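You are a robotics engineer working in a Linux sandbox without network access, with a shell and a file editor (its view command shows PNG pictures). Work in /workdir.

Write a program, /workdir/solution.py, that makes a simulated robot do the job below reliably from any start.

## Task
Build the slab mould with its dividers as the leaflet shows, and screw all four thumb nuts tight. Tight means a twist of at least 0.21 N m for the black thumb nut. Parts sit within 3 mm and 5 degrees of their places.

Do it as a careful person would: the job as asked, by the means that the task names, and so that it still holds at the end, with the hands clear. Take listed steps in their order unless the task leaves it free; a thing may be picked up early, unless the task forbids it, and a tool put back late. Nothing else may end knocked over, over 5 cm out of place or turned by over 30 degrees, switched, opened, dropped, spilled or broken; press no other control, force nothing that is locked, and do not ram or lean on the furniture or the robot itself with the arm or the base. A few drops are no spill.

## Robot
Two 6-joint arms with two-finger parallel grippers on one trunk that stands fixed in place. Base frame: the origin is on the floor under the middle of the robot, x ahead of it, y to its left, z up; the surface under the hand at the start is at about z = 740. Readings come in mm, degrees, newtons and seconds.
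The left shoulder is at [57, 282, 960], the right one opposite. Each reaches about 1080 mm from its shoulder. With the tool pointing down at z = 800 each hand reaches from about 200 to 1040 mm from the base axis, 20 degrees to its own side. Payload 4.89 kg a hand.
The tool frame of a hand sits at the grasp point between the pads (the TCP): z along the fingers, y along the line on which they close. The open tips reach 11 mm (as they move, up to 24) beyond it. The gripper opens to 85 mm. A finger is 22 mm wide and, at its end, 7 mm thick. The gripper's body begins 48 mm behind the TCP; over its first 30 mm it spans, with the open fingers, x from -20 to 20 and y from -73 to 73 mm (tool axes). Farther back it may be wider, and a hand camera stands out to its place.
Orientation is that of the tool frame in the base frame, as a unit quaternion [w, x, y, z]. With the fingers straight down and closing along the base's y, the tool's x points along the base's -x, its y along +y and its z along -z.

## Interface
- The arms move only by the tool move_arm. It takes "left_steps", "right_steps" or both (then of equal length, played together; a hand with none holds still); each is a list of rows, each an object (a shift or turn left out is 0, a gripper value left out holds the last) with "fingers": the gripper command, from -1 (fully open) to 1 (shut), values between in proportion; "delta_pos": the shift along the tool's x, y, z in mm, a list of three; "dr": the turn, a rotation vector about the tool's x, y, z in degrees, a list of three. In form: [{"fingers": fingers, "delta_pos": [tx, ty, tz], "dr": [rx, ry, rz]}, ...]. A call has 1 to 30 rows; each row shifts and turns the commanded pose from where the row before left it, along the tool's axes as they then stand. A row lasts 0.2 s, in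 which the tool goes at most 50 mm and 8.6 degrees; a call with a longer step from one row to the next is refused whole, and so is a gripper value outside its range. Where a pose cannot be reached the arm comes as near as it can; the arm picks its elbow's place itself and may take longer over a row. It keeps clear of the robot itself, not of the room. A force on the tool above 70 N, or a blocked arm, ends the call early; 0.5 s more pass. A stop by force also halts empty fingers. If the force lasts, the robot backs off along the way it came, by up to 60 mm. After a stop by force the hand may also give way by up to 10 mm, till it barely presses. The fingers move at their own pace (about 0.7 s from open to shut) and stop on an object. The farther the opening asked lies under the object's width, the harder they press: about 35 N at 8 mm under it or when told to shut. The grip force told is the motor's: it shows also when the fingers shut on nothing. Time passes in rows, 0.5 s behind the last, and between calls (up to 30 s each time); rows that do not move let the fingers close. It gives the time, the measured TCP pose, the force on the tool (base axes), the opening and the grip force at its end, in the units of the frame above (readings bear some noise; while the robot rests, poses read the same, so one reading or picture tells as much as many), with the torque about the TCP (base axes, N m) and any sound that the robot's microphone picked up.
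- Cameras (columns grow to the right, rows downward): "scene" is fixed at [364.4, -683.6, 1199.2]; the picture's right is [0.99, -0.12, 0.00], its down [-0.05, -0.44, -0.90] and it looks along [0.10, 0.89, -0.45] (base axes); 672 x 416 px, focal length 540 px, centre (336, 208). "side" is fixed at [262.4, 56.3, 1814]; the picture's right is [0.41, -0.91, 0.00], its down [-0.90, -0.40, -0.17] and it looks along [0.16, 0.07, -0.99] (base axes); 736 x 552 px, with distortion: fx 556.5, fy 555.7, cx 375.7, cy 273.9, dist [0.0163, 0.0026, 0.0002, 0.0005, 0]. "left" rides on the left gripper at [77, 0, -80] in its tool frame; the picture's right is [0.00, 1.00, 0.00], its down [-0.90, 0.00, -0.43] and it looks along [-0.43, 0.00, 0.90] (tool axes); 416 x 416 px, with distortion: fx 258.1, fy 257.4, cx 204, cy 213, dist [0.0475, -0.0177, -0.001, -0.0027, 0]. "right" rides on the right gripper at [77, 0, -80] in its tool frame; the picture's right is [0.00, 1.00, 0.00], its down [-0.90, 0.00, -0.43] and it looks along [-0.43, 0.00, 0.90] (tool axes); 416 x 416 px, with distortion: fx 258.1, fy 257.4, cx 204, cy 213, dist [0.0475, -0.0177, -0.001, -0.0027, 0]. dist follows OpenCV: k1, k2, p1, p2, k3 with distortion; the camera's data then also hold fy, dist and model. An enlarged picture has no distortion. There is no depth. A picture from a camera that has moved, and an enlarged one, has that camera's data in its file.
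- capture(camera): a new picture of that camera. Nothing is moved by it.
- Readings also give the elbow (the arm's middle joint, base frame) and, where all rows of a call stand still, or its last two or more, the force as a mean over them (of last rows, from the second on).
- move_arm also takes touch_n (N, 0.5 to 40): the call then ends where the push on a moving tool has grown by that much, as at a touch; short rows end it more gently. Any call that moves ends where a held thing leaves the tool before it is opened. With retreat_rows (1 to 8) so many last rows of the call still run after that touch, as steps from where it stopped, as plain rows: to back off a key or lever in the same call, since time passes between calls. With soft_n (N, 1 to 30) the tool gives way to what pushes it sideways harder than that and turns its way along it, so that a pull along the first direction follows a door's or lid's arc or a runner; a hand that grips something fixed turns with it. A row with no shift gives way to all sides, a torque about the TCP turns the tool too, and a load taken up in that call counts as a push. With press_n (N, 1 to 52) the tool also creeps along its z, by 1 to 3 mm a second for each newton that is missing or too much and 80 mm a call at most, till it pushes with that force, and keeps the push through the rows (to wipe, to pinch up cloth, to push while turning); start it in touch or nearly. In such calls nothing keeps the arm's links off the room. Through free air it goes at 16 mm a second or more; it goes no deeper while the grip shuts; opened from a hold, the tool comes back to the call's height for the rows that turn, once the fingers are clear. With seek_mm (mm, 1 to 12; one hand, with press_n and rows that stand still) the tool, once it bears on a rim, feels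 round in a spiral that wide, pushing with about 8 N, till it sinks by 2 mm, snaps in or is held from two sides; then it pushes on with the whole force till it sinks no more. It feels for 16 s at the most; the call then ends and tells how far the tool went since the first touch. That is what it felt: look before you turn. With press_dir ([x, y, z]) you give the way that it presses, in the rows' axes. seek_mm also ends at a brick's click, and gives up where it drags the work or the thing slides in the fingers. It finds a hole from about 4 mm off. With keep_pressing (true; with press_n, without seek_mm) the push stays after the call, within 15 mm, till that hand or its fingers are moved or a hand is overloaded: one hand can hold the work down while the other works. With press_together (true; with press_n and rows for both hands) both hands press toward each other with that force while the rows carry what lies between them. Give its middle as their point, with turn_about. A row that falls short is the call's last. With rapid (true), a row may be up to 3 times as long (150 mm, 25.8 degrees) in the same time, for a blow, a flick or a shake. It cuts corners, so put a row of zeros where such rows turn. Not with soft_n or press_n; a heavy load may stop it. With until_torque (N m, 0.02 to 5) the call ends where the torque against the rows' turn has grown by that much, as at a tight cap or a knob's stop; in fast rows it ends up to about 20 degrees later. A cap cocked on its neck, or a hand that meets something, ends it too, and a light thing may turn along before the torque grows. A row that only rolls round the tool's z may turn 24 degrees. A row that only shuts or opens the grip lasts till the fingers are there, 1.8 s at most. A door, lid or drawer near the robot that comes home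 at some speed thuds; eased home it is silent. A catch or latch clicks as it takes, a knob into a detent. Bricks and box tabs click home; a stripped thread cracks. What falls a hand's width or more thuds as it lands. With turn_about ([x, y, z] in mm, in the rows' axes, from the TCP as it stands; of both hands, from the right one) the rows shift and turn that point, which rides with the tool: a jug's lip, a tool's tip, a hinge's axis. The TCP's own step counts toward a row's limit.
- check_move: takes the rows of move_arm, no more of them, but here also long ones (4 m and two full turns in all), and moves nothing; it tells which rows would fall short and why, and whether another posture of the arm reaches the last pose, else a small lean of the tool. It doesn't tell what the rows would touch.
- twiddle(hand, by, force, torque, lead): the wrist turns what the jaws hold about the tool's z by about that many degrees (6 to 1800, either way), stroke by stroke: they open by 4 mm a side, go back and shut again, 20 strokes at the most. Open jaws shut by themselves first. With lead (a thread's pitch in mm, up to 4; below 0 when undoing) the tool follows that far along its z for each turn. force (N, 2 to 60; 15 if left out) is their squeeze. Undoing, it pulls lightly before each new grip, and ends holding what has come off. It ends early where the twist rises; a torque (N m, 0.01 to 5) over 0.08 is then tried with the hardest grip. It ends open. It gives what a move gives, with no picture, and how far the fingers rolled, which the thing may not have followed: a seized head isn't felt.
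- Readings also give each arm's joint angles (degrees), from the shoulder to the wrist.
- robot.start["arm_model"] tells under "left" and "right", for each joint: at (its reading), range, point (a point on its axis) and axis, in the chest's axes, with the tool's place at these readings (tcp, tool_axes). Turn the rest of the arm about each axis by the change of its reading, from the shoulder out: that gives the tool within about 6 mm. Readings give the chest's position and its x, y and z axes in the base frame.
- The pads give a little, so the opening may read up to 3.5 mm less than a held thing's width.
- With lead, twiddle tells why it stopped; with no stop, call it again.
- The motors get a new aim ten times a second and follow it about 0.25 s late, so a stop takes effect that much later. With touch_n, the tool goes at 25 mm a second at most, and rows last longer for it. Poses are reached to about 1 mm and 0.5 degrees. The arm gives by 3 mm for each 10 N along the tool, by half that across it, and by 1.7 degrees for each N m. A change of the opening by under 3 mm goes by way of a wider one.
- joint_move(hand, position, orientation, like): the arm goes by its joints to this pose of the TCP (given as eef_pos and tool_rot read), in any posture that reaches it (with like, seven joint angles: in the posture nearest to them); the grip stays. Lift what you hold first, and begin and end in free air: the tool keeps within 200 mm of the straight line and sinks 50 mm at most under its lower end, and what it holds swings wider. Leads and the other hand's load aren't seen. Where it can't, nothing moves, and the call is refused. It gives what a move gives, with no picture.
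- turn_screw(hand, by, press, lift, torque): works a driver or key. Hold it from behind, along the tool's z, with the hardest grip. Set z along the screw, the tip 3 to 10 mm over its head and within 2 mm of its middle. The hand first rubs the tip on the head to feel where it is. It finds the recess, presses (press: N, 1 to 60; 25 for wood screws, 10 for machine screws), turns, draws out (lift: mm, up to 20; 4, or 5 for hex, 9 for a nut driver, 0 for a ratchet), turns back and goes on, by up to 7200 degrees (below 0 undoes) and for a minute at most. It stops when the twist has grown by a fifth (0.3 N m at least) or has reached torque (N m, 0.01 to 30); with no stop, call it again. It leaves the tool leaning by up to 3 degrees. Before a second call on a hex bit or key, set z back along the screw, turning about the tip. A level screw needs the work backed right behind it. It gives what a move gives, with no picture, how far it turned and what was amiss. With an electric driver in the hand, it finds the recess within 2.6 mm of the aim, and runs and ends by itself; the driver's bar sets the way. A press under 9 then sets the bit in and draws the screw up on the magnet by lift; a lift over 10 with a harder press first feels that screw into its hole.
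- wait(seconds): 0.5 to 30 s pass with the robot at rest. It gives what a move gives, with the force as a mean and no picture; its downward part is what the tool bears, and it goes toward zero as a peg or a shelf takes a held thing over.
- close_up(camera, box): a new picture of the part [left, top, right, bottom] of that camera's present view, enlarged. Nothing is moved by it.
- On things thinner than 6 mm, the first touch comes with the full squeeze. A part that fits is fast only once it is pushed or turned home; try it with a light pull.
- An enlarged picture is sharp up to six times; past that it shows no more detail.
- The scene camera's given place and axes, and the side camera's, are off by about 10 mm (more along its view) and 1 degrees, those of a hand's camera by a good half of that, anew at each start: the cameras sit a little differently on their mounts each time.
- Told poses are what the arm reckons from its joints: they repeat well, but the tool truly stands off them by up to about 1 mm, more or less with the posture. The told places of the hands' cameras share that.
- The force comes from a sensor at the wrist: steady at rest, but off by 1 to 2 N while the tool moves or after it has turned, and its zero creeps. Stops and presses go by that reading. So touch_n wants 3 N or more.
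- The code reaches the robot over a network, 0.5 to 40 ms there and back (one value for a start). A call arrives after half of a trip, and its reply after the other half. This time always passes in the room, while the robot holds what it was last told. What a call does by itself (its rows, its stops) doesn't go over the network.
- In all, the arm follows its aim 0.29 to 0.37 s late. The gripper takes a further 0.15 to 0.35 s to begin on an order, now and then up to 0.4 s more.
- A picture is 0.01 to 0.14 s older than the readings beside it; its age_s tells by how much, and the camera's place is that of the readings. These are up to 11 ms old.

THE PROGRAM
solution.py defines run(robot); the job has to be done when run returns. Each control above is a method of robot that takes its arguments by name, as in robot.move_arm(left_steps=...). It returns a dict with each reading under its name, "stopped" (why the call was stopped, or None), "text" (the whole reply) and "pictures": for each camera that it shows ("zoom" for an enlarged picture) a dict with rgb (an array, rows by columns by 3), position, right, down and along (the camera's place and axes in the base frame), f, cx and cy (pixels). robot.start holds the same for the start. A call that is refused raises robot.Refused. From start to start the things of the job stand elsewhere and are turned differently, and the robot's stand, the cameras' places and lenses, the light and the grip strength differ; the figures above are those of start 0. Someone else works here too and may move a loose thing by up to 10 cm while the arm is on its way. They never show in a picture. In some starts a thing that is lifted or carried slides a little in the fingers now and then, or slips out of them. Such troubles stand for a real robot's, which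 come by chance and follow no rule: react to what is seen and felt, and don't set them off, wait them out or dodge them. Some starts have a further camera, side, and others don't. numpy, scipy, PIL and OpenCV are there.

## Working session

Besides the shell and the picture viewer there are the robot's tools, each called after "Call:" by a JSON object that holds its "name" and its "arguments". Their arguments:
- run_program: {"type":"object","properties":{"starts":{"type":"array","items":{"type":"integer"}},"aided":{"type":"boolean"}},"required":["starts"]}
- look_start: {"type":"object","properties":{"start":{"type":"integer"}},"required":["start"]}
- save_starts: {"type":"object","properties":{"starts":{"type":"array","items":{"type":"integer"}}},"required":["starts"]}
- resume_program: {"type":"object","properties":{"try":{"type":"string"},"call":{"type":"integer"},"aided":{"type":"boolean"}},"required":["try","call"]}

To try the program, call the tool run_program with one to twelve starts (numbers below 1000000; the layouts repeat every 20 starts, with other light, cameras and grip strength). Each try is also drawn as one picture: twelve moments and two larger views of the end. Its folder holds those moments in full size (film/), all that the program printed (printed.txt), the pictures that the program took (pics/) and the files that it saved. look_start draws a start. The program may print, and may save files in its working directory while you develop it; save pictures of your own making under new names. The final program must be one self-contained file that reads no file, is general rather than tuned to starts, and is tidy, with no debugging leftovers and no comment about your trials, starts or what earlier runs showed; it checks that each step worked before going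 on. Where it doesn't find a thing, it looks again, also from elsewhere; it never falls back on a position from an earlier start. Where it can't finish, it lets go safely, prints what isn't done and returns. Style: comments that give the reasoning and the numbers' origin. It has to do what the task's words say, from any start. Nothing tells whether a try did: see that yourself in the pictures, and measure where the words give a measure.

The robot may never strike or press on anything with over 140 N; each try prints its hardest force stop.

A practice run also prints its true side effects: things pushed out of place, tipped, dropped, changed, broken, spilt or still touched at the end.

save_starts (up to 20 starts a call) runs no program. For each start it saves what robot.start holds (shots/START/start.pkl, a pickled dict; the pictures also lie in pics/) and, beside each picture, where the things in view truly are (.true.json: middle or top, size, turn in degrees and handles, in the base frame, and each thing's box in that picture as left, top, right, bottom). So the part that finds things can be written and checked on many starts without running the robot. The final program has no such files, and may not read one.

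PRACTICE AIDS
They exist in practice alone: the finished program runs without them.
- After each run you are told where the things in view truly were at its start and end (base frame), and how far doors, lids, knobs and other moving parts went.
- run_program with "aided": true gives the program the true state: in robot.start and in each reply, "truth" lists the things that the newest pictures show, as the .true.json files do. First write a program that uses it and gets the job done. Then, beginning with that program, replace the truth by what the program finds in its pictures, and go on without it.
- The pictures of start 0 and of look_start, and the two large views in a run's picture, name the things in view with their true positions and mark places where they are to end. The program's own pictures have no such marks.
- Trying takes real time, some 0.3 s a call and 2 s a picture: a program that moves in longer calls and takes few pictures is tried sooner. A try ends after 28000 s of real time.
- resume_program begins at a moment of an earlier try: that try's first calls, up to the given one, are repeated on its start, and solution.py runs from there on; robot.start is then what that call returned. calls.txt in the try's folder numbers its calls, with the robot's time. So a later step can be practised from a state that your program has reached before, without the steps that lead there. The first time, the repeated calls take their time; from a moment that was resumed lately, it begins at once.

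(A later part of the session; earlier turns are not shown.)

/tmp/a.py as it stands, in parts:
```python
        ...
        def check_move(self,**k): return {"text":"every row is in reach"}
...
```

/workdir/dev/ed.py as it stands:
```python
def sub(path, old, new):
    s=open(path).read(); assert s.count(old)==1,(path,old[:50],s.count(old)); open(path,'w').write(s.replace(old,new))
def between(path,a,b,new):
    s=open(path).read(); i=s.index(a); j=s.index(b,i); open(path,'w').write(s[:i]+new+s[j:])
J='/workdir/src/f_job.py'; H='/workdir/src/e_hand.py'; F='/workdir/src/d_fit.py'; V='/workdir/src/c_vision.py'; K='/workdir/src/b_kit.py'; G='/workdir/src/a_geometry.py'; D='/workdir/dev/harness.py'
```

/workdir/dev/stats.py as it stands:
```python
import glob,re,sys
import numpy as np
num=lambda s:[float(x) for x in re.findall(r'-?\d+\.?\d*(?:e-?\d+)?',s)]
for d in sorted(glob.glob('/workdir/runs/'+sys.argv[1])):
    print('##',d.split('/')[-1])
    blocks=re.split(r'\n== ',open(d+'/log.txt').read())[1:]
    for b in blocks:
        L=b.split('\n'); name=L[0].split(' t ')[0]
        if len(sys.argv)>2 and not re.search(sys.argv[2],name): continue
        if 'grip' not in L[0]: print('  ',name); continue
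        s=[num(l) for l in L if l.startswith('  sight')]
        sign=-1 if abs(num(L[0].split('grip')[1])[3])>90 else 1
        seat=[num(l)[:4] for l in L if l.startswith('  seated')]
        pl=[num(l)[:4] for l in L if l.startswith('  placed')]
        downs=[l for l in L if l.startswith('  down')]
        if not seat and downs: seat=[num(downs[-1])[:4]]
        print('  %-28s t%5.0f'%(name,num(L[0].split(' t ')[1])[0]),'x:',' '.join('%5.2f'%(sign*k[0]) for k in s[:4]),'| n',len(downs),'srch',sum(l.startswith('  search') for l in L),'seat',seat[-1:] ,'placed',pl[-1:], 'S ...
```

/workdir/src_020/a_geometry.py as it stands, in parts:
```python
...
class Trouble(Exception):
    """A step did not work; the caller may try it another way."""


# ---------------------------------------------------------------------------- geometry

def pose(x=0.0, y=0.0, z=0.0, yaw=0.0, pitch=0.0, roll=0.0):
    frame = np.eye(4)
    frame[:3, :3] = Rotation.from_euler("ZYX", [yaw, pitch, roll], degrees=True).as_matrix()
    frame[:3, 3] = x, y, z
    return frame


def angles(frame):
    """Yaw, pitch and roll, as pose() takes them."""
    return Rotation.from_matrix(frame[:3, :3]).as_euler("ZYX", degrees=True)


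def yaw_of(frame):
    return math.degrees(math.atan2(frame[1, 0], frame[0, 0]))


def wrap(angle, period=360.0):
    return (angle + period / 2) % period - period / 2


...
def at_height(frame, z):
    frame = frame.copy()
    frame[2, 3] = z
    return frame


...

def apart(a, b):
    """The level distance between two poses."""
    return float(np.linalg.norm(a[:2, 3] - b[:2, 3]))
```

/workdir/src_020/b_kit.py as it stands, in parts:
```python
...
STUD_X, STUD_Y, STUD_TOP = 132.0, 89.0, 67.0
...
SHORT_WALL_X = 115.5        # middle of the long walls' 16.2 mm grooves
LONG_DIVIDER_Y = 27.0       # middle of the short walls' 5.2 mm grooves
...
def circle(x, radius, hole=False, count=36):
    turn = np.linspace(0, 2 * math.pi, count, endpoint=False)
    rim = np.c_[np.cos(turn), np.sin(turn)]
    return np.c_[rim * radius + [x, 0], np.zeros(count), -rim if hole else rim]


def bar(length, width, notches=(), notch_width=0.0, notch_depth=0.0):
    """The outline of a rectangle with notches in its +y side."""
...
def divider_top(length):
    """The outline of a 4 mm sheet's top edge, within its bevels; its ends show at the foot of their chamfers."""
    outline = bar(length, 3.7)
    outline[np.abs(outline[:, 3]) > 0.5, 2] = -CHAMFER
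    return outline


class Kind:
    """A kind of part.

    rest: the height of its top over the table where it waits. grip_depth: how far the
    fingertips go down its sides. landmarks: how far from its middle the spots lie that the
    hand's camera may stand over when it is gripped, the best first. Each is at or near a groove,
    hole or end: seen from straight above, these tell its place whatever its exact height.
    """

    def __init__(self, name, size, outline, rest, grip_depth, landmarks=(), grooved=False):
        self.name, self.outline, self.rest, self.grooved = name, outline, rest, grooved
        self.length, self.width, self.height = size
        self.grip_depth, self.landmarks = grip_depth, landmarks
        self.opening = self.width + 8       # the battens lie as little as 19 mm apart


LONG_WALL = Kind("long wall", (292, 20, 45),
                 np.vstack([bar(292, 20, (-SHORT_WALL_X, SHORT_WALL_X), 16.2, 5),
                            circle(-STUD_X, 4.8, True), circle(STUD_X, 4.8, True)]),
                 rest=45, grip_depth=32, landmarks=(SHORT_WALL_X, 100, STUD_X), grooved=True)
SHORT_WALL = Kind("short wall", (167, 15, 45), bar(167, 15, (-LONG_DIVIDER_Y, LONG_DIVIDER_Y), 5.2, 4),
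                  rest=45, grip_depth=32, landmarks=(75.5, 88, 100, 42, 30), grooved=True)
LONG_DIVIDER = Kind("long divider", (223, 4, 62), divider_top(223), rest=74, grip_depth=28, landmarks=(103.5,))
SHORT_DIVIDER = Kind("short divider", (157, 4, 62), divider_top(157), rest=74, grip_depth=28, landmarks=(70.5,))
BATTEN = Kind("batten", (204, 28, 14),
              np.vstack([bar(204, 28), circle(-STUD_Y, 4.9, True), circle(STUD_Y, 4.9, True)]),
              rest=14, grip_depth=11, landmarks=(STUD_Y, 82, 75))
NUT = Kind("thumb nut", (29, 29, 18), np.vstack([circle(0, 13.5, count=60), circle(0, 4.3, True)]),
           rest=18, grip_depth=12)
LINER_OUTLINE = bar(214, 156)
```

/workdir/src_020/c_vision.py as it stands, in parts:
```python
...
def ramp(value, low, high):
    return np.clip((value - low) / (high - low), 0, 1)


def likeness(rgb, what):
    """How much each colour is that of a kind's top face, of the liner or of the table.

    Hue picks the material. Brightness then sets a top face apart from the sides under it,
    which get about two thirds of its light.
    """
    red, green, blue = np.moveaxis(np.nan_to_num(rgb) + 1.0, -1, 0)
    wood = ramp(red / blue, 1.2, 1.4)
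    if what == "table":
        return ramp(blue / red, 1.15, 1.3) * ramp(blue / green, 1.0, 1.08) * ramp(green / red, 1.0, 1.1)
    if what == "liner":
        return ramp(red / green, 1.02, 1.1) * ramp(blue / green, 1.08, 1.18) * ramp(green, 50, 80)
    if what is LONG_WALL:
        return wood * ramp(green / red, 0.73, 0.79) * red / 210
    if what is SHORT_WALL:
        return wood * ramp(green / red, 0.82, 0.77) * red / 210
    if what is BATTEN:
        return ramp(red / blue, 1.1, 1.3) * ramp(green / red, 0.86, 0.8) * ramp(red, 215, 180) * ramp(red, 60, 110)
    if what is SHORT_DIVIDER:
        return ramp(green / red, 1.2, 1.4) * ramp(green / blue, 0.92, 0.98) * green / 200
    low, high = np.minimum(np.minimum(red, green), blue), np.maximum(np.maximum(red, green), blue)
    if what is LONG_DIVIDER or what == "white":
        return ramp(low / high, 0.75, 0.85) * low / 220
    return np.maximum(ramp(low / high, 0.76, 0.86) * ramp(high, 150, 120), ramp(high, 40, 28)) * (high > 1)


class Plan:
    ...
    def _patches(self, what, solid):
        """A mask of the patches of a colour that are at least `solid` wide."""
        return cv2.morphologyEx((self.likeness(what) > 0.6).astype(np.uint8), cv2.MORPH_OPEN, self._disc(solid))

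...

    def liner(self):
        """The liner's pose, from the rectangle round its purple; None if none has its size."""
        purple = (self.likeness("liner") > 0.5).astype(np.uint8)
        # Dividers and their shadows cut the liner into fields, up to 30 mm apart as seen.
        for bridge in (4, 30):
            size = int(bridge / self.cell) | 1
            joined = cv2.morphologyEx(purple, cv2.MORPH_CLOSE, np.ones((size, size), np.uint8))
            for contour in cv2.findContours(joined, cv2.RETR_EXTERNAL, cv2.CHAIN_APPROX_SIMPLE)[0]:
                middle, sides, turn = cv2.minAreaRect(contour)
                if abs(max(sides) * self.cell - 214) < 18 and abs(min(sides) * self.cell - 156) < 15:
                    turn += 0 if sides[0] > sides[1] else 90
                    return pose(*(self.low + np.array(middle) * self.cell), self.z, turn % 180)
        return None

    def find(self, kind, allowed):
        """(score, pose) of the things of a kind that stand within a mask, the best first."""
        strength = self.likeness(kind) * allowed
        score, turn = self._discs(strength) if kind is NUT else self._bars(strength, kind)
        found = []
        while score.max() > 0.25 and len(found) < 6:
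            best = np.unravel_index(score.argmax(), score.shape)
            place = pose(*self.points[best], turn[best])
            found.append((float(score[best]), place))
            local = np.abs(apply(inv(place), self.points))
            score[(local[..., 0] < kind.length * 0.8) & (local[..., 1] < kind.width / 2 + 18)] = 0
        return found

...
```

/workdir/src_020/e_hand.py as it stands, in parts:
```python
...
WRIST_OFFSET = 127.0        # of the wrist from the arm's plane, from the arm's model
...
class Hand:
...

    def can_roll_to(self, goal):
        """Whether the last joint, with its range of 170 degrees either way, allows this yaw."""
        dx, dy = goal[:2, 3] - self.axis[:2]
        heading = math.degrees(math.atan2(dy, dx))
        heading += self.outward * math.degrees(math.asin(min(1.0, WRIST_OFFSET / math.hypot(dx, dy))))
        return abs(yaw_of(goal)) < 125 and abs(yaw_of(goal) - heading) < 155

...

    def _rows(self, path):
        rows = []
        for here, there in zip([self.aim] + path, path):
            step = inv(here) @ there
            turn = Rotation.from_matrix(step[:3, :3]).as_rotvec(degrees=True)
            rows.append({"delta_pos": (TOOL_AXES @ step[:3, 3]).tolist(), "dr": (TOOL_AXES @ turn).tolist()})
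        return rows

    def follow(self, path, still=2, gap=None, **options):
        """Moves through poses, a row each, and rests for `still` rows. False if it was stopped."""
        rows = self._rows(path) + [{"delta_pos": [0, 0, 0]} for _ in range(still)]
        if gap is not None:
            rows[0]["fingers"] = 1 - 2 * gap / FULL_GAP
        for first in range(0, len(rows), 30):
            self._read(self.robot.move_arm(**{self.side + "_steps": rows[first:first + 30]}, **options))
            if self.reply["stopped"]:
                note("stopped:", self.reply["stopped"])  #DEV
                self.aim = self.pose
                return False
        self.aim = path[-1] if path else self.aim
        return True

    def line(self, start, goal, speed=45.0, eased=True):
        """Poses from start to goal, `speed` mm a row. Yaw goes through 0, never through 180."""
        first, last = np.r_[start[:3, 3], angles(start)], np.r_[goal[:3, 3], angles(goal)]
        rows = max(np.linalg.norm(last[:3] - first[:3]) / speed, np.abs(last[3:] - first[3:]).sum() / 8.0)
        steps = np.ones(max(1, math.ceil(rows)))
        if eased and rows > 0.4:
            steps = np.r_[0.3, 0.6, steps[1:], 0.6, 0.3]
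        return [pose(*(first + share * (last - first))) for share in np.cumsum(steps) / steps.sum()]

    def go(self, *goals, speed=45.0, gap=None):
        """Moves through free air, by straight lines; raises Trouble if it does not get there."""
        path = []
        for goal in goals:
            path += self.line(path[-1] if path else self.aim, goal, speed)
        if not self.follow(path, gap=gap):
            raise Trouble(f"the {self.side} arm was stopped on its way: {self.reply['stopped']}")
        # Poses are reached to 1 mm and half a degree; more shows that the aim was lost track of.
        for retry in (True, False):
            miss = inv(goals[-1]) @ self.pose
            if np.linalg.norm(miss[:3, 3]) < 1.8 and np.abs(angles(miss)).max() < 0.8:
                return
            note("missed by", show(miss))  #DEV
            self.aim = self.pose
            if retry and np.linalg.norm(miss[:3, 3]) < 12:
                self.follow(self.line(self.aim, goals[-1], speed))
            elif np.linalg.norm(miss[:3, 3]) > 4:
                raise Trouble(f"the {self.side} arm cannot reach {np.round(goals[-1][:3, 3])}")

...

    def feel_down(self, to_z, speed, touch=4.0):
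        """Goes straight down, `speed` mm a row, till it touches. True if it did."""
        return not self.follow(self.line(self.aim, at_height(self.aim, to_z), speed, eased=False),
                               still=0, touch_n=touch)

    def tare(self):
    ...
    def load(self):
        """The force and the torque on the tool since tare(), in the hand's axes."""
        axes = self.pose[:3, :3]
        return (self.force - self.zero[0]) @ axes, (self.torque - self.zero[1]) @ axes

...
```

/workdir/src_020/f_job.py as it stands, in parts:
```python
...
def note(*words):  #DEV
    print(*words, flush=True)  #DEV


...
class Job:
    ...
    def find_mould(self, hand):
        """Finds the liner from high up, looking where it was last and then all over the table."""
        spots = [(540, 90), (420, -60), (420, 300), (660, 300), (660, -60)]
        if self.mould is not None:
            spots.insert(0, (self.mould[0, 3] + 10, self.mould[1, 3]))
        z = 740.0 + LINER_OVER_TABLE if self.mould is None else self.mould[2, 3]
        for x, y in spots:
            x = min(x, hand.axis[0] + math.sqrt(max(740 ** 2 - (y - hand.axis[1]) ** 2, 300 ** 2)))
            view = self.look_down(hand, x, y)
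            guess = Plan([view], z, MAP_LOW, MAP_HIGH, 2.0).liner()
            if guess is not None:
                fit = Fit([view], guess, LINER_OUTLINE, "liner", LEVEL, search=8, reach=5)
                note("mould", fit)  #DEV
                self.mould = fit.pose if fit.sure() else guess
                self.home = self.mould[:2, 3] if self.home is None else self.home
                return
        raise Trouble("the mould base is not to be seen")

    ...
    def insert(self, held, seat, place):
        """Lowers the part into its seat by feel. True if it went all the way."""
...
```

```bash
cd /workdir; python3 dev/stats.py '020_start[35]' | cut -c1-200; grep -h sight runs/020_start3/log.txt | awk '{print $NF}' | tr '\n' ' '; echo; grep -h -A3 -B3 "left the\|slip\|leaves" runs/020_*/log.txt | cut -c1-220 | head -60
```

```text
## 020_start3
  far long wall left           t  127 x: -0.35 -0.09 -0.00  0.48 | n 14 srch 0 seat [[-0.68, -0.01, -0.42, -0.13]] placed [[-0.81, -0.01, -1.32, -0.2]]  
  near long wall left          t  211 x:  0.01 -0.11  0.04 -0.23 | n 11 srch 0 seat [[-0.07, 0.42, -0.69, -0.07]] placed [[0.48, -0.4, -0.77, -0.07]]  
  right short wall left        t  280 x:  0.24  0.17 -0.04 -0.18 | n 6 srch 0 seat [[-0.21, -0.09, -0.47, 0.11]] placed [[-0.21, 0.1, -2.31, -0.21]]  
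  left short wall left         t  331 x:  0.19  0.39 -0.01 -0.20 | n 6 srch 0 seat [[-0.09, -0.15, -0.6, 0.1]] placed [[0.11, 0.15, -2.21, -0.15]]  
  far long divider right       t  386 x:  0.27  0.26 -0.02  1.45 | n 146 srch 6 seat [[-1.03, 1.68, 29.46, -0.34]] placed [] SLID FAIL
  far long divider right       t  731 x:  0.14  0.36 -0.01  1.60 | n 175 srch 6 seat [[-2.01, -1.91, 30.18, -0.26]] placed [] SLID FAIL
  far long divider right       t 1116 x:  0.34  0.44 -0.00 -0.04 | n 6 srch 0 seat [[0.23, -0.4, 0.51, -0.05]] placed [[-0.02, 0.72, -2.11, -0.01]]  
  near long divider right      t 1183 x: -0.01  0.22 -0.04  0.26 | n 6 srch 0 seat [[-0.34, 0.43, 0.65, 0.11]] placed [[0.69, -0.55, -2.13, -0.02]]  
  short divider 1 right        t 1241 x:  0.74  0.47  0.02  0.23 | n 16 srch 0 seat [[0.64, -0.11, 4.12, -0.09]] placed [[0.43, 0.56, -2.72, -0.11]] SLID 
  short divider 2 right        t 1310 x:  0.30  0.64  0.05  0.30 | n 16 srch 0 seat [[-0.26, -0.07, 3.14, 0.01]] placed [[0.85, 0.8, -2.72, 0.02]] SLID 
  short divider 3 right        t 1384 x:  0.66  0.55  0.00 -0.08 | n 16 srch 0 seat [[-0.24, 0.38, 0.6, -0.14]] placed [[0.63, -0.18, -3.02, -0.1]]  
  short divider 4 right        t 1454 x:  0.57  0.37  0.03 -0.13 | n 16 srch 0 seat [[0.2, 0.76, 3.4, 0.13]] placed [[0.38, -0.48, -2.79, 0.12]]  
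  right batten right           t 1526 x: -0.32  0.07 | n 0 srch 0 seat [] placed []  FAIL
  right batten right           t 1546 x: -0.11  0.05  0.30 -0.27 | n 98 srch 6 seat [[0.1, -0.64, 2.77, 0.13]] placed [[0.62, 0.47, -1.19, 0.11]] SLID 
   draw away
  left batten left             t 1790 x:  0.22 -0.01 -0.07 -0.30 | n 14 srch 1 seat [[0.27, 0.24, -0.46, -0.21]] placed [[0.79, 0.05, -1.29, -0.31]]  
  far left thumb nut left      t 1861 x:  0.14  0.18  0.12  0.22 | n 0 srch 0 seat [] placed []  
  near left thumb nut left     t 2045 x:  0.08  0.11  0.10  0.10 | n 0 srch 0 seat [] placed []  
  far right thumb nut left     t 2234 x:  0.20  0.13  0.12  0.12 | n 0 srch 0 seat [] placed []  
  near right thumb nut right   t 2432 x: -0.43 -0.18 -0.18 -0.16 | n 0 srch 0 seat [] placed []  
## 020_start5
  far long wall left           t  123 x: -0.99 -0.35  0.01  0.43 | n 13 srch 1 seat [[-0.38, -0.06, -0.41, 0.04]] placed [[0.24, 0.3, -1.15, 0.14]]  
  near long wall left          t  198 x: -0.29  0.02 -0.01  0.03 | n 12 srch 0 seat [[-0.34, 1.12, -0.51, 0.04]] placed [[0.73, 0.05, -1.03, 0.03]]  
  left short wall left         t  284 x:  0.09 -0.07 -0.06 -0.02 | n 9 srch 1 seat [[0.55, 0.72, -0.34, -0.4]] placed [[-0.86, -0.19, -2.62, -0.52]]  
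   flip
  right short wall left        t  371 x: -0.59 -0.19  0.26 -0.14 | n 7 srch 1 seat [[0.93, -0.23, -0.05, -0.15]] placed [[1.13, -0.33, -2.23, -0.08]]  
  far long divider right       t  447 x:  0.38  0.39 | n 0 srch 0 seat [] placed []  FAIL
  far long divider right       t  464 x:  0.80  0.28 -0.02  0.02 | n 7 srch 1 seat [[0.96, -0.71, 2.04, -0.03]] placed [[0.61, 0.27, -1.95, -0.07]]  
  near long divider right      t  522 x:  0.69  0.60 -0.01  0.07 | n 6 srch 0 seat [[-0.33, -0.39, 0.52, -0.11]] placed [[-0.87, 0.11, -2.11, 0.03]]  
  short divider 1 right        t  582 x:  0.62  0.55 -0.07  0.10 | n 16 srch 0 seat [[0.37, 0.03, 0.53, -0.18]] placed [[-0.21, -0.69, -2.96, -0.18]]  
  short divider 2 right        t  652 x:  0.71  0.54 -0.21  0.23 | n 16 srch 0 seat [[0.32, 0.43, 0.7, 0.01]] placed [[-0.22, 0.08, -3.17, -0.05]]  
  short divider 3 left         t  729 x:  0.10  0.05 -0.01 -0.06 | n 16 srch 0 seat [[-0.15, -0.38, -0.61, -0.16]] placed [[-0.81, -0.88, -2.92, -0.09]]  
  short divider 4 left         t  804 x:  0.02  0.33 -0.01 -0.07 | n 16 srch 0 seat [[0.73, 0.16, -0.34, 0.19]] placed [[0.75, -0.2, -2.74, 0.16]]  
  right batten left            t  882 x: -0.79 -0.21 -0.02 -0.00 | n 11 srch 0 seat [[-0.22, 0.29, -0.55, -0.06]] placed [[-0.48, 0.16, -1.04, -0.23]]  
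  left batten left             t  951 x: -0.03  0.26  0.02 -0.46 | n 19 srch 1 seat [[0.05, 0.97, -0.57, 0.15]] placed [[0.37, 0.72, -1.3, 0.16]]  
  far left thumb nut left      t 1032 x:  0.20 -0.06 -0.07 -0.07 | n 0 srch 0 seat [] placed []  
  near left thumb nut left     t 1226 x:  0.13  0.03  0.03  0.03 | n 0 srch 0 seat [] placed []  
  far right thumb nut right    t 1427 x:  0.04  0.22  0.23  0.23 | n 0 srch 0 seat [] placed []  
  near right thumb nut right   t 1616 x:  0.04  0.03  0.02  0.05 | n 0 srch 0 seat [] placed []  
27.5 19.8 19.8 19.8 28.5 19.8 19.8 19.8 23.7 14.7 14.7 14.7 22.4 14.7 14.7 14.7 11.5 3.8 3.8 3.8 3.8 3.8 3.8 3.8 3.8 3.8 3.8 3.8 11.5 3.8 3.8 3.8 3.8 3.8 3.8 3.8 3.8 3.8 3.8 3.8 11.5 3.8 3.8 3.8 11.5 3.8 3.8 3.8 11.5 3.8 3.8 3.8 11.5 3.8 3.8 3.8 11.5 3.8 3.8 3.8 12.2 3.8 3.8 3.8 35.8 28.2 35.8 28.2 28.2 28.2 28.2 28.2 36.5 28.2 28.2 28.2 36.5 29.1 29.1 28.8 36.8 28.8 28.8 28.8 37.1 29.1 29.1 29.1 36.8 28.5 28.5 28.5 
  align 1 0.36
  sight [0.84 0.26 0.00 | -0.00 0.00 0.00] 1.00 1.00 g -0.03 far -0.62 gap 14.8
  in hand [-6.08 -0.26 7.51 | 180.00 0.16 0.00]
stopped: stopped in row 9 (left hand): the held thing left the tool; the commanded pose is now the measured one
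!! failure: the left arm was stopped on its way: stopped in row 9 (left hand): the held thing left the tool; the commanded pose is now the measured one
#### saved at call 452 done 3 t 581.6
!!TRUE new place short mould wall [570.0, 339.0, 747.0] yaw 94.0 tilt 90 call 454 t 584.0
inspect short wall [566.23 353.65 784.91 | 168.50 0.00 0.00] -> [570.23 339.65 784.91 | 168.00 0.00 0.00]
--
  align 2 0.33
  sight [-0.07 -0.53 -0.00 | -0.00 0.00 -0.00] 0.97 1.00 g -0.26  gap 28.2
  in hand [6.90 0.53 -13.60 | 180.00 -0.02 0.00]
stopped: stopped in row 3 (right hand): the held thing left the tool; the commanded pose is now the measured one
!! failure: the right arm was stopped on its way: stopped in row 3 (right hand): the held thing left the tool; the commanded pose is now the measured one
#### saved at call 1147 done 10 t 1543.3
inspect batten [306.82 172.89 755.73 | 97.86 0.00 0.00] -> [306.32 170.89 755.73 | 100.00 0.00 0.00]
  fits [306.12 173.28 754.58 | 101.55 0.00 0.00] along 1.00 across 1.00 g -0.00
--
  align 0 0.41
  sight [0.39 0.22 -0.00 | -0.00 0.00 0.00] 1.00 1.00 g -0.01  gap 4.0
  in hand [37.33 0.22 3.97 | 0.00 -0.21 0.00]
stopped: stopped in row 9 (right hand): the held thing left the tool; the commanded pose is now the measured one
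!! failure: the right arm was stopped on its way: stopped in row 9 (right hand): the held thing left the tool; the commanded pose is now the measured one
#### saved at call 359 done 4 t 461.1
inspect long divider [528.27 -262.24 814.34 | 4.10 0.00 0.00] -> [524.77 -262.74 814.34 | 4.00 0.00 0.00]
  fits [526.35 -262.36 813.38 | 4.18 0.00 0.00] along 1.00 across 1.00 g 0.00
```

```bash
cd /workdir; cat > dev/layouts.py <<'E'
import json,glob
import numpy as np
def layout(s):
    things=[]
    for g in glob.glob(f'/workdir/shots/{s}/pics/*.true.json'):
        for t in json.load(open(g))['things']:
            if not any(t['name']==u['name'] and t['centre']==u['centre'] for u in things): things.append(t)
    return things
def long_yaw(t):
    return (t['yaw'] + (90 if t['size'][1]>t['size'][0] else 0)+90)%180-90
if __name__=='__main__':
  for s in range(20):
    T=layout(s); b=[t for t in T if t['name']=='mould base'][0]
    out=f"{s:2d} base {b['centre'][0]:.0f},{b['centre'][1]:.0f}/{long_yaw(b):.0f}"
    for n,k in (('long mould wall','LW'),('short mould wall','SW'),('dark batten','B'),('black thumb nut','N')):
        out+=f" | {k} "+" ".join(f"{t['centre'][0]:.0f},{t['centre'][1]:.0f}"+(f"/{long_yaw(t):.0f}" if k!='N' else '') for t in T if t['name']==n)
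    d=[t for t in T if 'divider' in t['name']]
    out+=f" | D {d[0]['centre'][0]:.0f},{min(t['centre'][1] for t in d):.0f}..{max(t['centre'][1] for t in d):.0f}/{long_yaw(d[0]):.0f}"
    print(out)
E
python3 dev/layouts.py
```

```text
 0 base 525,164/89 | LW 553,572/15 437,464/0 | SW 438,408/-4 477,352/6 | B 355,190/-89 295,257/89 | N 640,-114 306,79 337,-116 | D 478,-245..-65/0
 1 base 614,119/-86 | LW 512,518/0 504,617/14 | SW 455,421/9 566,354/-12 | B 421,232/89 364,222/-86 | N 706,-93 363,-163 437,-38 | D 528,-285..-106/6
 2 base 633,91/81 | LW 697,396/-1 712,520/-9 | SW 612,304/4 465,449/70 | B 469,195/86 411,236/89 | N 450,-150 426,-88 428,-7 | D 648,-301..-122/-7
 3 base 533,97/-80 | LW 534,489/14 487,411/-3 | SW 543,348/-11 488,290/0 | B 374,157/-90 306,173/-82 | N 329,-87 337,-342 384,-173 | D 532,-306..-127/-3
 4 base 596,69/87 | LW 556,412/-2 567,356/-2 | SW 559,304/-9 517,253/0 | B 436,120/-84 342,181/83 | N 362,31 382,-57 413,301 | D 515,-297..-117/2
 5 base 597,137/84 | LW 568,576/-24 517,450/4 | SW 545,393/-5 580,329/7 | B 438,161/-90 373,155/-85 | N 422,-7 706,-61 366,-193 | D 526,-262..-82/4
 6 base 535,30/83 | LW 431,459/17 599,370/-1 | SW 550,311/11 562,226/2 | B 358,213/81 286,86/87 | N 357,-84 408,-263 428,247 | D 536,-367..-189/-9
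 7 base 470,131/-83 | LW 407,518/-5 413,459/0 | SW 493,383/2 452,316/-2 | B 313,316/86 241,227/85 | N 322,-124 325,-201 311,72 | D 517,-256..-77/-6
 8 base 511,65/-90 | LW 507,533/9 493,443/9 | SW 485,356/-7 492,283/-15 | B 369,188/87 300,170/80 | N 311,-35 273,-136 343,-118 | D 491,-321..-141/-3
 9 base 560,-21/-89 | LW 519,428/-1 562,273/19 | SW 603,369/10 497,174/-4 | B 376,39/-90 303,55/-82 | N 372,-123 427,-234 314,-164 | D 548,-440..-260/0
10 base 590,181/-85 | LW 513,555/-1 537,478/-16 | SW 495,657/-39 606,386/-2 | B 414,197/86 351,278/89 | N 341,-24 327,109 480,-18 | D 614,-191..-11/1
11 base 561,107/86 | LW 487,445/-2 554,382/-8 | SW 502,290/-1 407,536/7 | B 372,166/81 295,144/81 | N 367,368 353,-52 408,-55 | D 458,-325..-156/-19
12 base 558,74/-85 | LW 441,479/-3 450,405/12 | SW 455,555/-9 488,332/4 | B 373,100/-82 312,165/-90 | N 303,-19 290,-146 331,-292 | D 549,-341..-162/-6
13 base 522,97/89 | LW 531,569/-36 557,428/-4 | SW 549,345/10 516,283/-8 | B 355,115/82 287,308/-88 | N 345,-175 316,-36 385,284 | D 527,-276..-98/9
14 base 476,135/-89 | LW 432,565/-12 397,466/5 | SW 350,379/0 469,332/6 | B 314,174/87 261,227/88 | N 276,-4 306,-167 225,89 | D 461,-283..-106/-11
15 base 466,32/85 | LW 400,370/-5 477,452/-2 | SW 463,285/8 460,222/6 | B 318,109/-90 254,123/83 | N 232,-144 565,-213 259,-212 | D 406,-391..-212/-7
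16 base 556,24/86 | LW 486,414/-2 458,361/0 | SW 573,266/5 504,216/8 | B 375,18/-90 302,123/83 | N 277,-30 296,-175 408,-165 | D 547,-389..-211/-7
17 base 510,138/87 | LW 414,603/-50 392,457/-1 | SW 439,387/4 455,324/-3 | B 336,236/-87 264,281/-84 | N 304,-159 311,54 240,-21 | D 490,-289..-110/-4
18 base 481,147/-85 | LW 496,499/-4 512,609/-5 | SW 313,360/4 544,369/10 | B 311,207/-90 264,207/-89 | N 270,34 291,-129 216,139 | D 419,-238..-64/-14
19 base 497,-2/82 | LW 481,417/-23 449,305/-2 | SW 390,252/-8 449,187/3 | B 327,40/-89 277,76/-87 | N 221,219 342,-153 298,-222 | D 451,-427..-271/-30
```

```bash
cd /workdir; ls runs/020_start3 | grep -v state_; grep -n -B7 -A4 "TRUE new place" runs/020_start[3589]/log.txt | cut -c1-190 | head -90; grep -h twiddled runs/020_*/log.txt | awk '{print $2,$3}' | tr '\n' ';'
```

```text
calls.txt
film
film.png
log.txt
pics
printed.txt
solution.py
runs/020_start3/log.txt-919-missed by [-0.22 -1.96 0.64 | -0.25 -0.18 -0.04]
runs/020_start3/log.txt-920-inspect batten [374.00 154.00 754.45 | 90.00 0.00 0.00] -> [376.50 159.50 754.45 | 90.00 0.00 0.00]
runs/020_start3/log.txt-921-  fits [373.74 156.55 752.93 | 89.47 0.00 0.00] along 1.00 across 1.00 g -0.00
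runs/020_start3/log.txt-922-== draw away
runs/020_start3/log.txt-923-stopped: stopped in row 10 (left hand): the force on the tool changed by as much as was asked; the commanded pose now lies on the row's line, as far along as the 
runs/020_start3/log.txt-924-!! failure: the batten lay too near the mould to be gripped, and was drawn away
runs/020_start3/log.txt-925-#### saved at call 1309 done 11 t 1779.2
runs/020_start3/log.txt:926:!!TRUE new place dark batten [353.0, 157.0, 747.0] yaw -1.0 tilt 0 call 1311 t 1783.7
runs/020_start3/log.txt-927-inspect batten [373.74 156.55 754.45 | 89.47 0.00 0.00] -> [353.74 153.05 754.45 | 90.00 0.00 0.00]
runs/020_start3/log.txt-928-inspect batten [353.74 153.05 754.45 | 90.00 0.00 0.00] -> [354.74 160.05 754.45 | 90.00 0.00 0.00]
runs/020_start3/log.txt-929-  fits [352.90 156.47 752.96 | 89.42 0.00 0.00] along 1.00 across 1.00 g -0.00
runs/020_start3/log.txt-930-== left batten left t 1790.3 grip [-8.42 0.00 13.00 | 0.00 0.00 0.00]
--
runs/020_start8/log.txt-355-  seated True [0.40 0.64 0.43 | -0.19 -0.00 -0.23]
runs/020_start8/log.txt-356-  placed [0.24 -0.19 -3.17 | -0.15 0.00 0.00] 1.00 1.00
runs/020_start8/log.txt-357-#### saved at call 620 done 10 t 808.7
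runs/020_start8/log.txt-358-guesses batten [(0.91, 368.0, 188.0), (0.88, 300.0, 172.0), (0.42, 488.0, 360.0), (0.39, 924.0, 488.0), (0.34, 702.0, -574.0), (0.33, 924.0, -352.0)]
runs/020_start8/log.txt-359-inspect batten [300.00 172.00 754.29 | 80.00 0.00 0.00] -> [299.50 170.00 754.29 | 80.00 0.00 0.00]
runs/020_start8/log.txt-360-  fits [298.67 169.34 753.28 | 79.59 0.00 0.00] along 1.00 across 1.00 g -0.00
runs/020_start8/log.txt-361-== right batten right t 814.9 grip [-10.05 0.00 13.00 | 0.00 0.00 0.00]
runs/020_start8/log.txt:362:!!TRUE new place dark batten [317.0, 226.0, 747.0] yaw -11.0 tilt 0 call 627 t 819.0
runs/020_start8/log.txt-363-  sight [-3.24 -7.13 0.00 | -0.12 0.00 -0.00] 0.00 0.19 g -0.19  gap 36.4
runs/020_start8/log.txt-364-!! failure: the batten is no longer where it was seen
runs/020_start8/log.txt-365-#### saved at call 629 done 10 t 822.9
runs/020_start8/log.txt-366-inspect batten [298.67 169.34 754.29 | 79.59 0.00 0.00] -> [317.67 227.34 754.29 | 78.00 0.00 0.00]
--
runs/020_start8/log.txt-399-#### saved at call 675 done 11 t 884.8
runs/020_start8/log.txt-400-inspect batten [368.00 188.00 754.29 | 86.00 0.00 0.00] -> [369.00 190.50 754.29 | 88.00 0.00 0.00]
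runs/020_start8/log.txt-401-  fits [367.81 187.61 752.91 | 86.65 0.00 0.00] along 1.00 across 1.00 g -0.00
runs/020_start8/log.txt-402-== draw away
runs/020_start8/log.txt-403-stopped: stopped in row 10 (right hand): the force on the tool changed by as much as was asked; the commanded pose now lies on the row's line, as far along as the
runs/020_start8/log.txt-404-!! failure: the batten lay too near the mould to be gripped, and was drawn away
runs/020_start8/log.txt-405-#### saved at call 685 done 11 t 906.7
runs/020_start8/log.txt:406:!!TRUE new place dark batten [347.0, 189.0, 747.0] yaw -3.0 tilt 0 call 687 t 911.1
runs/020_start8/log.txt-407-inspect batten [367.81 187.61 754.29 | 86.65 0.00 0.00] -> [346.31 185.61 754.29 | 88.00 0.00 0.00]
runs/020_start8/log.txt-408-inspect batten [346.31 185.61 754.29 | 88.00 0.00 0.00] -> [347.31 186.61 754.29 | 86.00 0.00 0.00]
runs/020_start8/log.txt-409-  fits [346.30 188.60 753.10 | 86.69 0.00 0.00] along 1.00 across 1.00 g -0.00
runs/020_start8/log.txt-410-== left batten right t 913.3 grip [-10.05 0.00 13.00 | 0.00 0.00 0.00]
1140.0 False;1010.0 True;1150.0 False;994.0 True;1160.0 False;982.0 True;1110.0 False;1087.0 False;214.0 True;1140.0 False;1005.0 True;1140.0 False;1005.0 True;1110.0 False;1027.0 True;1100.0 False;1047.0 True;1150.0 False;992.0 True;1150.0 False;992.0 True;1170.0 False;880.0 False;82.0 True;1180.0 False;880.0 False;1150.0 False;992.0 True;1160.0 False;1160.0 False;82.0 True;1120.0 False;1014.0 True;
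```

```bash
cd /workdir; for d in runs/020_*; do echo $d; grep -h "^calib" $d/log.txt | cut -c1-150; done; tail -5 runs/020_start3/printed.txt; grep -n "mould base" -r runs/020_start3/*.txt | head
```

```text
runs/020_start1
calib [2.56 -1.15 -4.58 | -0.54 0.29 -0.10] [615.00 118.61 756.91 | 93.61 0.00 0.00] 0.073
calib [6.40 -1.01 -6.49 | -0.16 -0.43 0.26] [614.32 119.48 757.83 | 93.78 0.00 0.00] 0.095
runs/020_start11
calib [1.08 0.47 6.55 | -0.31 0.08 0.76] [561.49 107.90 757.27 | 86.26 0.00 0.00] 0.097
calib [-0.47 -1.55 -6.99 | 0.10 -0.43 -0.23] [561.24 108.72 758.11 | 86.36 0.00 0.00] 0.104
runs/020_start15
calib [1.75 -3.04 -9.00 | -0.49 -0.04 0.48] [466.88 31.91 757.22 | 84.83 0.00 0.00] 0.064
calib [4.78 -3.29 4.70 | 0.25 0.03 -0.67] [466.66 32.19 757.80 | 84.91 0.00 0.00] 0.062
runs/020_start3
calib [6.04 -2.53 -3.00 | 0.63 0.03 0.32] [532.71 96.87 757.45 | 100.23 0.00 0.00] 0.102
calib [4.70 4.05 -5.25 | -0.15 0.12 0.10] [533.22 97.56 758.73 | 100.29 0.00 0.00] 0.096
runs/020_start4
calib [-6.16 -0.18 0.08 | 0.18 -0.05 -0.32] [596.29 69.57 757.10 | 87.14 0.00 0.00] 0.054
calib [-0.63 -5.48 8.01 | 0.10 -0.08 -0.14] [596.67 69.20 757.79 | 87.11 0.00 0.00] 0.087
runs/020_start5
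calib [-3.24 1.38 -7.90 | -0.16 0.63 0.39] [596.71 136.52 756.90 | 83.79 0.00 0.00] 0.072
calib [0.66 6.51 11.29 | 0.16 0.28 0.58] [596.75 136.09 757.34 | 83.77 0.00 0.00] 0.075
runs/020_start8
calib [-3.77 -1.15 3.81 | -0.24 0.16 0.27] [510.38 64.97 756.35 | 90.28 0.00 0.00] 0.112
calib [-4.99 -5.63 7.28 | -0.42 -0.53 -0.33] [510.21 64.61 757.29 | 90.18 0.00 0.00] 0.109
runs/020_start9
calib [-0.54 0.93 -1.94 | 0.32 -0.25 -0.05] [560.15 -21.57 757.12 | 91.27 0.00 0.00] 0.079
calib [-5.75 4.32 2.31 | 0.19 0.82 0.55] [559.68 -21.95 758.22 | 91.25 0.00 0.00] 0.091
Trying again: the far long divider does not go in
Trying again: the far long divider does not go in
Trying again: the right arm was stopped on its way: stopped in row 3 (right hand): the held thing left the tool; the commanded pose is now the measured one
Trying again: the batten lay too near the mould to be gripped, and was drawn away
```

```bash
cd /workdir
cat > /tmp/e1.py <<'E'
import sys; sys.path.insert(0,'/workdir/dev')
from ed import *
# ---- geometry
sub(G,'''    """A step did not work; the caller may try it another way."""
''','''    """A step did not work; the caller may try it another way."""


class GiveUp(Exception):
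    """There is no further way to try."""
''')
sub(G,'''def apart(a, b):''','''def shifted(frame, x=0.0, y=0.0):
    """The pose, moved along the base's axes."""
    return pose(x, y) @ frame


def apart(a, b):''')
# ---- kit
between(K,'class Kind:','LINER_OUTLINE','''class Kind:
    """A kind of part.

    rest: the height of its top over the table where it waits. grip_depth: how far the
    fingertips go down its sides. landmark: how far from its middle a groove, hole or end lies;
    seen from straight above, that tells its place whatever its exact height.
    """

    def __init__(self, name, size, outline, rest, grip_depth, landmark=0.0, grooved=False):
        self.name, self.outline, self.rest, self.grooved = name, outline, rest, grooved
        self.length, self.width, self.height = size
        self.grip_depth, self.landmark = grip_depth, landmark
        self.opening = self.width + 8       # the battens lie as little as 19 mm apart


LONG_WALL = Kind("long wall", (292, 20, 45),
                 np.vstack([bar(292, 20, (-SHORT_WALL_X, SHORT_WALL_X), 16.2, 5),
                            circle(-STUD_X, 4.8, True), circle(STUD_X, 4.8, True)]),
                 rest=45, grip_depth=32, landmark=SHORT_WALL_X, grooved=True)
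SHORT_WALL = Kind("short wall", (167, 15, 45), bar(167, 15, (-LONG_DIVIDER_Y, LONG_DIVIDER_Y), 5.2, 4),
                  rest=45, grip_depth=32, landmark=75.5, grooved=True)
LONG_DIVIDER = Kind("long divider", (223, 4, 62), divider_top(223), rest=74, grip_depth=28, landmark=103.5)
SHORT_DIVIDER = Kind("short divider", (157, 4, 62), divider_top(157), rest=74, grip_depth=28, landmark=70.5)
BATTEN = Kind("batten", (204, 28, 14),
              np.vstack([bar(204, 28), circle(-STUD_Y, 4.9, True), circle(STUD_Y, 4.9, True)]),
              rest=14, grip_depth=11, landmark=STUD_Y)
NUT = Kind("thumb nut", (29, 29, 18), np.vstack([circle(0, 13.5, count=60), circle(0, 4.3, True)]),
           rest=18, grip_depth=12)
''')
# ---- vision
sub(V,'''    if what == "liner":
        return ramp(red / green, 1.02, 1.1) * ramp(blue / green, 1.08, 1.18) * ramp(green, 50, 80)
''','''    if what in ("liner", "shaded liner"):
        lit = ramp(green, 50, 80) if what == "liner" else ramp(green, 18, 30)
        return ramp(red / green, 1.02, 1.1) * ramp(blue / green, 1.08, 1.18) * lit
''')
between(V,'    def liner(self):','    def find(self','''    def liner(self):
        """The liner's pose, from the rectangle round its purple; None if none has its size."""
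        # Dividers cut the liner into shaded fields, up to 30 mm apart as seen.
        for colour, bridge in (("liner", 4), ("liner", 30), ("shaded liner", 30)):
            size = int(bridge / self.cell) | 1
            joined = cv2.morphologyEx(self._patches(colour, 6), cv2.MORPH_CLOSE, np.ones((size, size), np.uint8))
            for contour in cv2.findContours(joined, cv2.RETR_EXTERNAL, cv2.CHAIN_APPROX_SIMPLE)[0]:
                middle, sides, turn = cv2.minAreaRect(contour)
                if abs(max(sides) * self.cell - 214) < 18 and abs(min(sides) * self.cell - 156) < 15:
                    turn += 0 if sides[0] > sides[1] else 90
                    return pose(*(self.low + np.array(middle) * self.cell), self.z, turn % 180)
        return None

''')
# ---- hand
between(H,'    def can_roll_to','    def _rows','''    def heading(self, goal):
        """The yaw that puts the last joint in the middle of its range of 170 degrees either way."""
        dx, dy = goal[:2, 3] - self.axis[:2]
        return math.degrees(math.atan2(dy, dx) + self.outward * math.asin(min(1.0, WRIST_OFFSET / math.hypot(dx, dy))))

    def can_roll_to(self, goal):
        return abs(yaw_of(goal)) < 125 and abs(yaw_of(goal) - self.heading(goal)) < 155

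    def can_go(self, *goals):
        """Whether the arm gets through these poses without meeting the robot itself."""
        path = []
        for goal in goals:
            path += self.line(path[-1] if path else self.aim, goal, speed=250, turn=45, eased=False)
        return "every row is in reach" in self.robot.check_move(**{self.side + "_steps": self._rows(path)})["text"]

''')
between(H,'    def line(self','    def go(self','''    def line(self, start, goal, speed=45.0, turn=8.0, eased=True):
        """Poses from start to goal, `speed` mm or `turn` degrees a row, within the last joint's range."""
        def numbers(frame):
            yaw, pitch, roll = angles(frame)
            return np.r_[frame[:3, 3], self.heading(frame) + wrap(yaw - self.heading(frame)), pitch, roll]

        first, last = numbers(start), numbers(goal)
        rows = max(np.linalg.norm(last[:3] - first[:3]) / speed, np.abs(last[3:] - first[3:]).sum() / turn)
        steps = np.ones(max(1, math.ceil(rows)))
        if eased and rows > 0.4:
            steps = np.r_[0.3, 0.6, steps[1:], 0.6, 0.3]
        return [pose(*(first + share * (last - first))) for share in np.cumsum(steps) / steps.sum()]

''')
sub(H,'''            if self.reply["stopped"]:
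                note("stopped:", self.reply["stopped"])  #DEV
                self.aim = self.pose
                return False
''','''            if self.reply["stopped"]:
                note("stopped:", self.reply["stopped"])  #DEV
                self.aim = self.pose
            if self.held is not None and self.has_lost(self.held):
                raise Trouble(f"the {self.held.kind.name} has slipped out of the fingers")
            if self.reply["stopped"]:
                return False
''')
sub(H,'''    def _rows(self, path):''','''    def has_lost(self, held):
        """Fingers that are told to shut close up when the part leaves them."""
        return self.gap < held.kind.width / 2 or "left the tool" in (self.reply["stopped"] or "")

    def _rows(self, path):''')
sub(H,'''    def feel_down(self, to_z, speed, touch=4.0):
        """Goes straight down, `speed` mm a row, till it touches. True if it did."""
        return not self.follow(self.line(self.aim, at_height(self.aim, to_z), speed, eased=False),
                               still=0, touch_n=touch)
''','''    def feel(self, goal, speed, touch):
        """Goes toward a pose, `speed` mm a row, till the push has grown by `touch` newtons. True if it did."""
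        return not self.follow(self.line(self.aim, goal, speed, eased=False), still=0, touch_n=touch)

    def feel_down(self, to_z, speed, touch=4.0):
        return self.feel(at_height(self.aim, to_z), speed, touch)
''')
E
python3 /tmp/e1.py; grep -n "missed by" runs/020_*/log.txt | wc -l; grep -h "missed by" runs/020_*/log.txt | head -30
```

```text
78
missed by [0.43 1.26 -2.75 | -0.07 -0.17 -0.45]
missed by [-0.55 -2.04 0.64 | 0.08 -0.09 0.24]
missed by [-0.28 0.00 -3.20 | -0.23 0.06 0.04]
missed by [-0.29 -0.64 -2.14 | 0.03 0.23 0.16]
missed by [1.91 0.30 -0.68 | -0.00 0.39 0.15]
missed by [-2.23 -0.57 0.86 | 0.02 -0.07 0.23]
missed by [-2.00 -0.42 0.70 | 0.14 0.29 0.22]
missed by [5.60 -0.30 26.00 | 0.08 2.75 -1.26]
missed by [-1.97 -0.12 1.52 | 0.13 0.17 0.10]
missed by [1.78 0.10 0.76 | -0.22 -0.08 0.35]
missed by [-2.59 -1.22 0.57 | 0.20 0.86 -0.25]
missed by [0.90 -0.90 -1.30 | 0.34 0.11 0.11]
missed by [1.64 0.18 0.78 | -0.02 -0.21 -0.24]
missed by [-1.03 -0.91 -1.54 | -0.18 0.13 0.34]
missed by [-0.65 0.78 -2.67 | -0.02 -0.07 -0.23]
missed by [1.30 -1.50 0.70 | 0.23 0.34 0.12]
missed by [-0.53 0.04 1.84 | -0.10 -0.07 0.13]
missed by [-0.44 -1.92 -0.46 | -0.10 -0.05 0.13]
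missed by [-0.60 -1.80 -1.34 | -0.34 0.17 0.04]
missed by [1.59 -1.00 0.35 | 0.23 0.17 -0.02]
missed by [0.74 1.46 0.79 | -0.15 0.26 -0.22]
missed by [0.70 0.32 -1.79 | -0.33 0.18 -0.24]
missed by [0.57 0.41 -2.05 | -0.04 -0.39 -0.31]
missed by [1.48 -1.34 0.40 | -0.03 -0.01 -0.30]
missed by [-2.05 -0.96 -0.89 | -0.25 0.08 0.03]
missed by [-1.51 1.01 -0.40 | -0.00 -0.16 -0.49]
missed by [0.70 -0.20 1.90 | 0.13 0.08 0.35]
missed by [-2.05 0.87 0.22 | -0.08 -0.32 -0.04]
missed by [0.98 -0.76 1.41 | -0.03 -0.05 0.24]
missed by [0.84 -0.90 -1.32 | 0.16 0.17 0.19]
```

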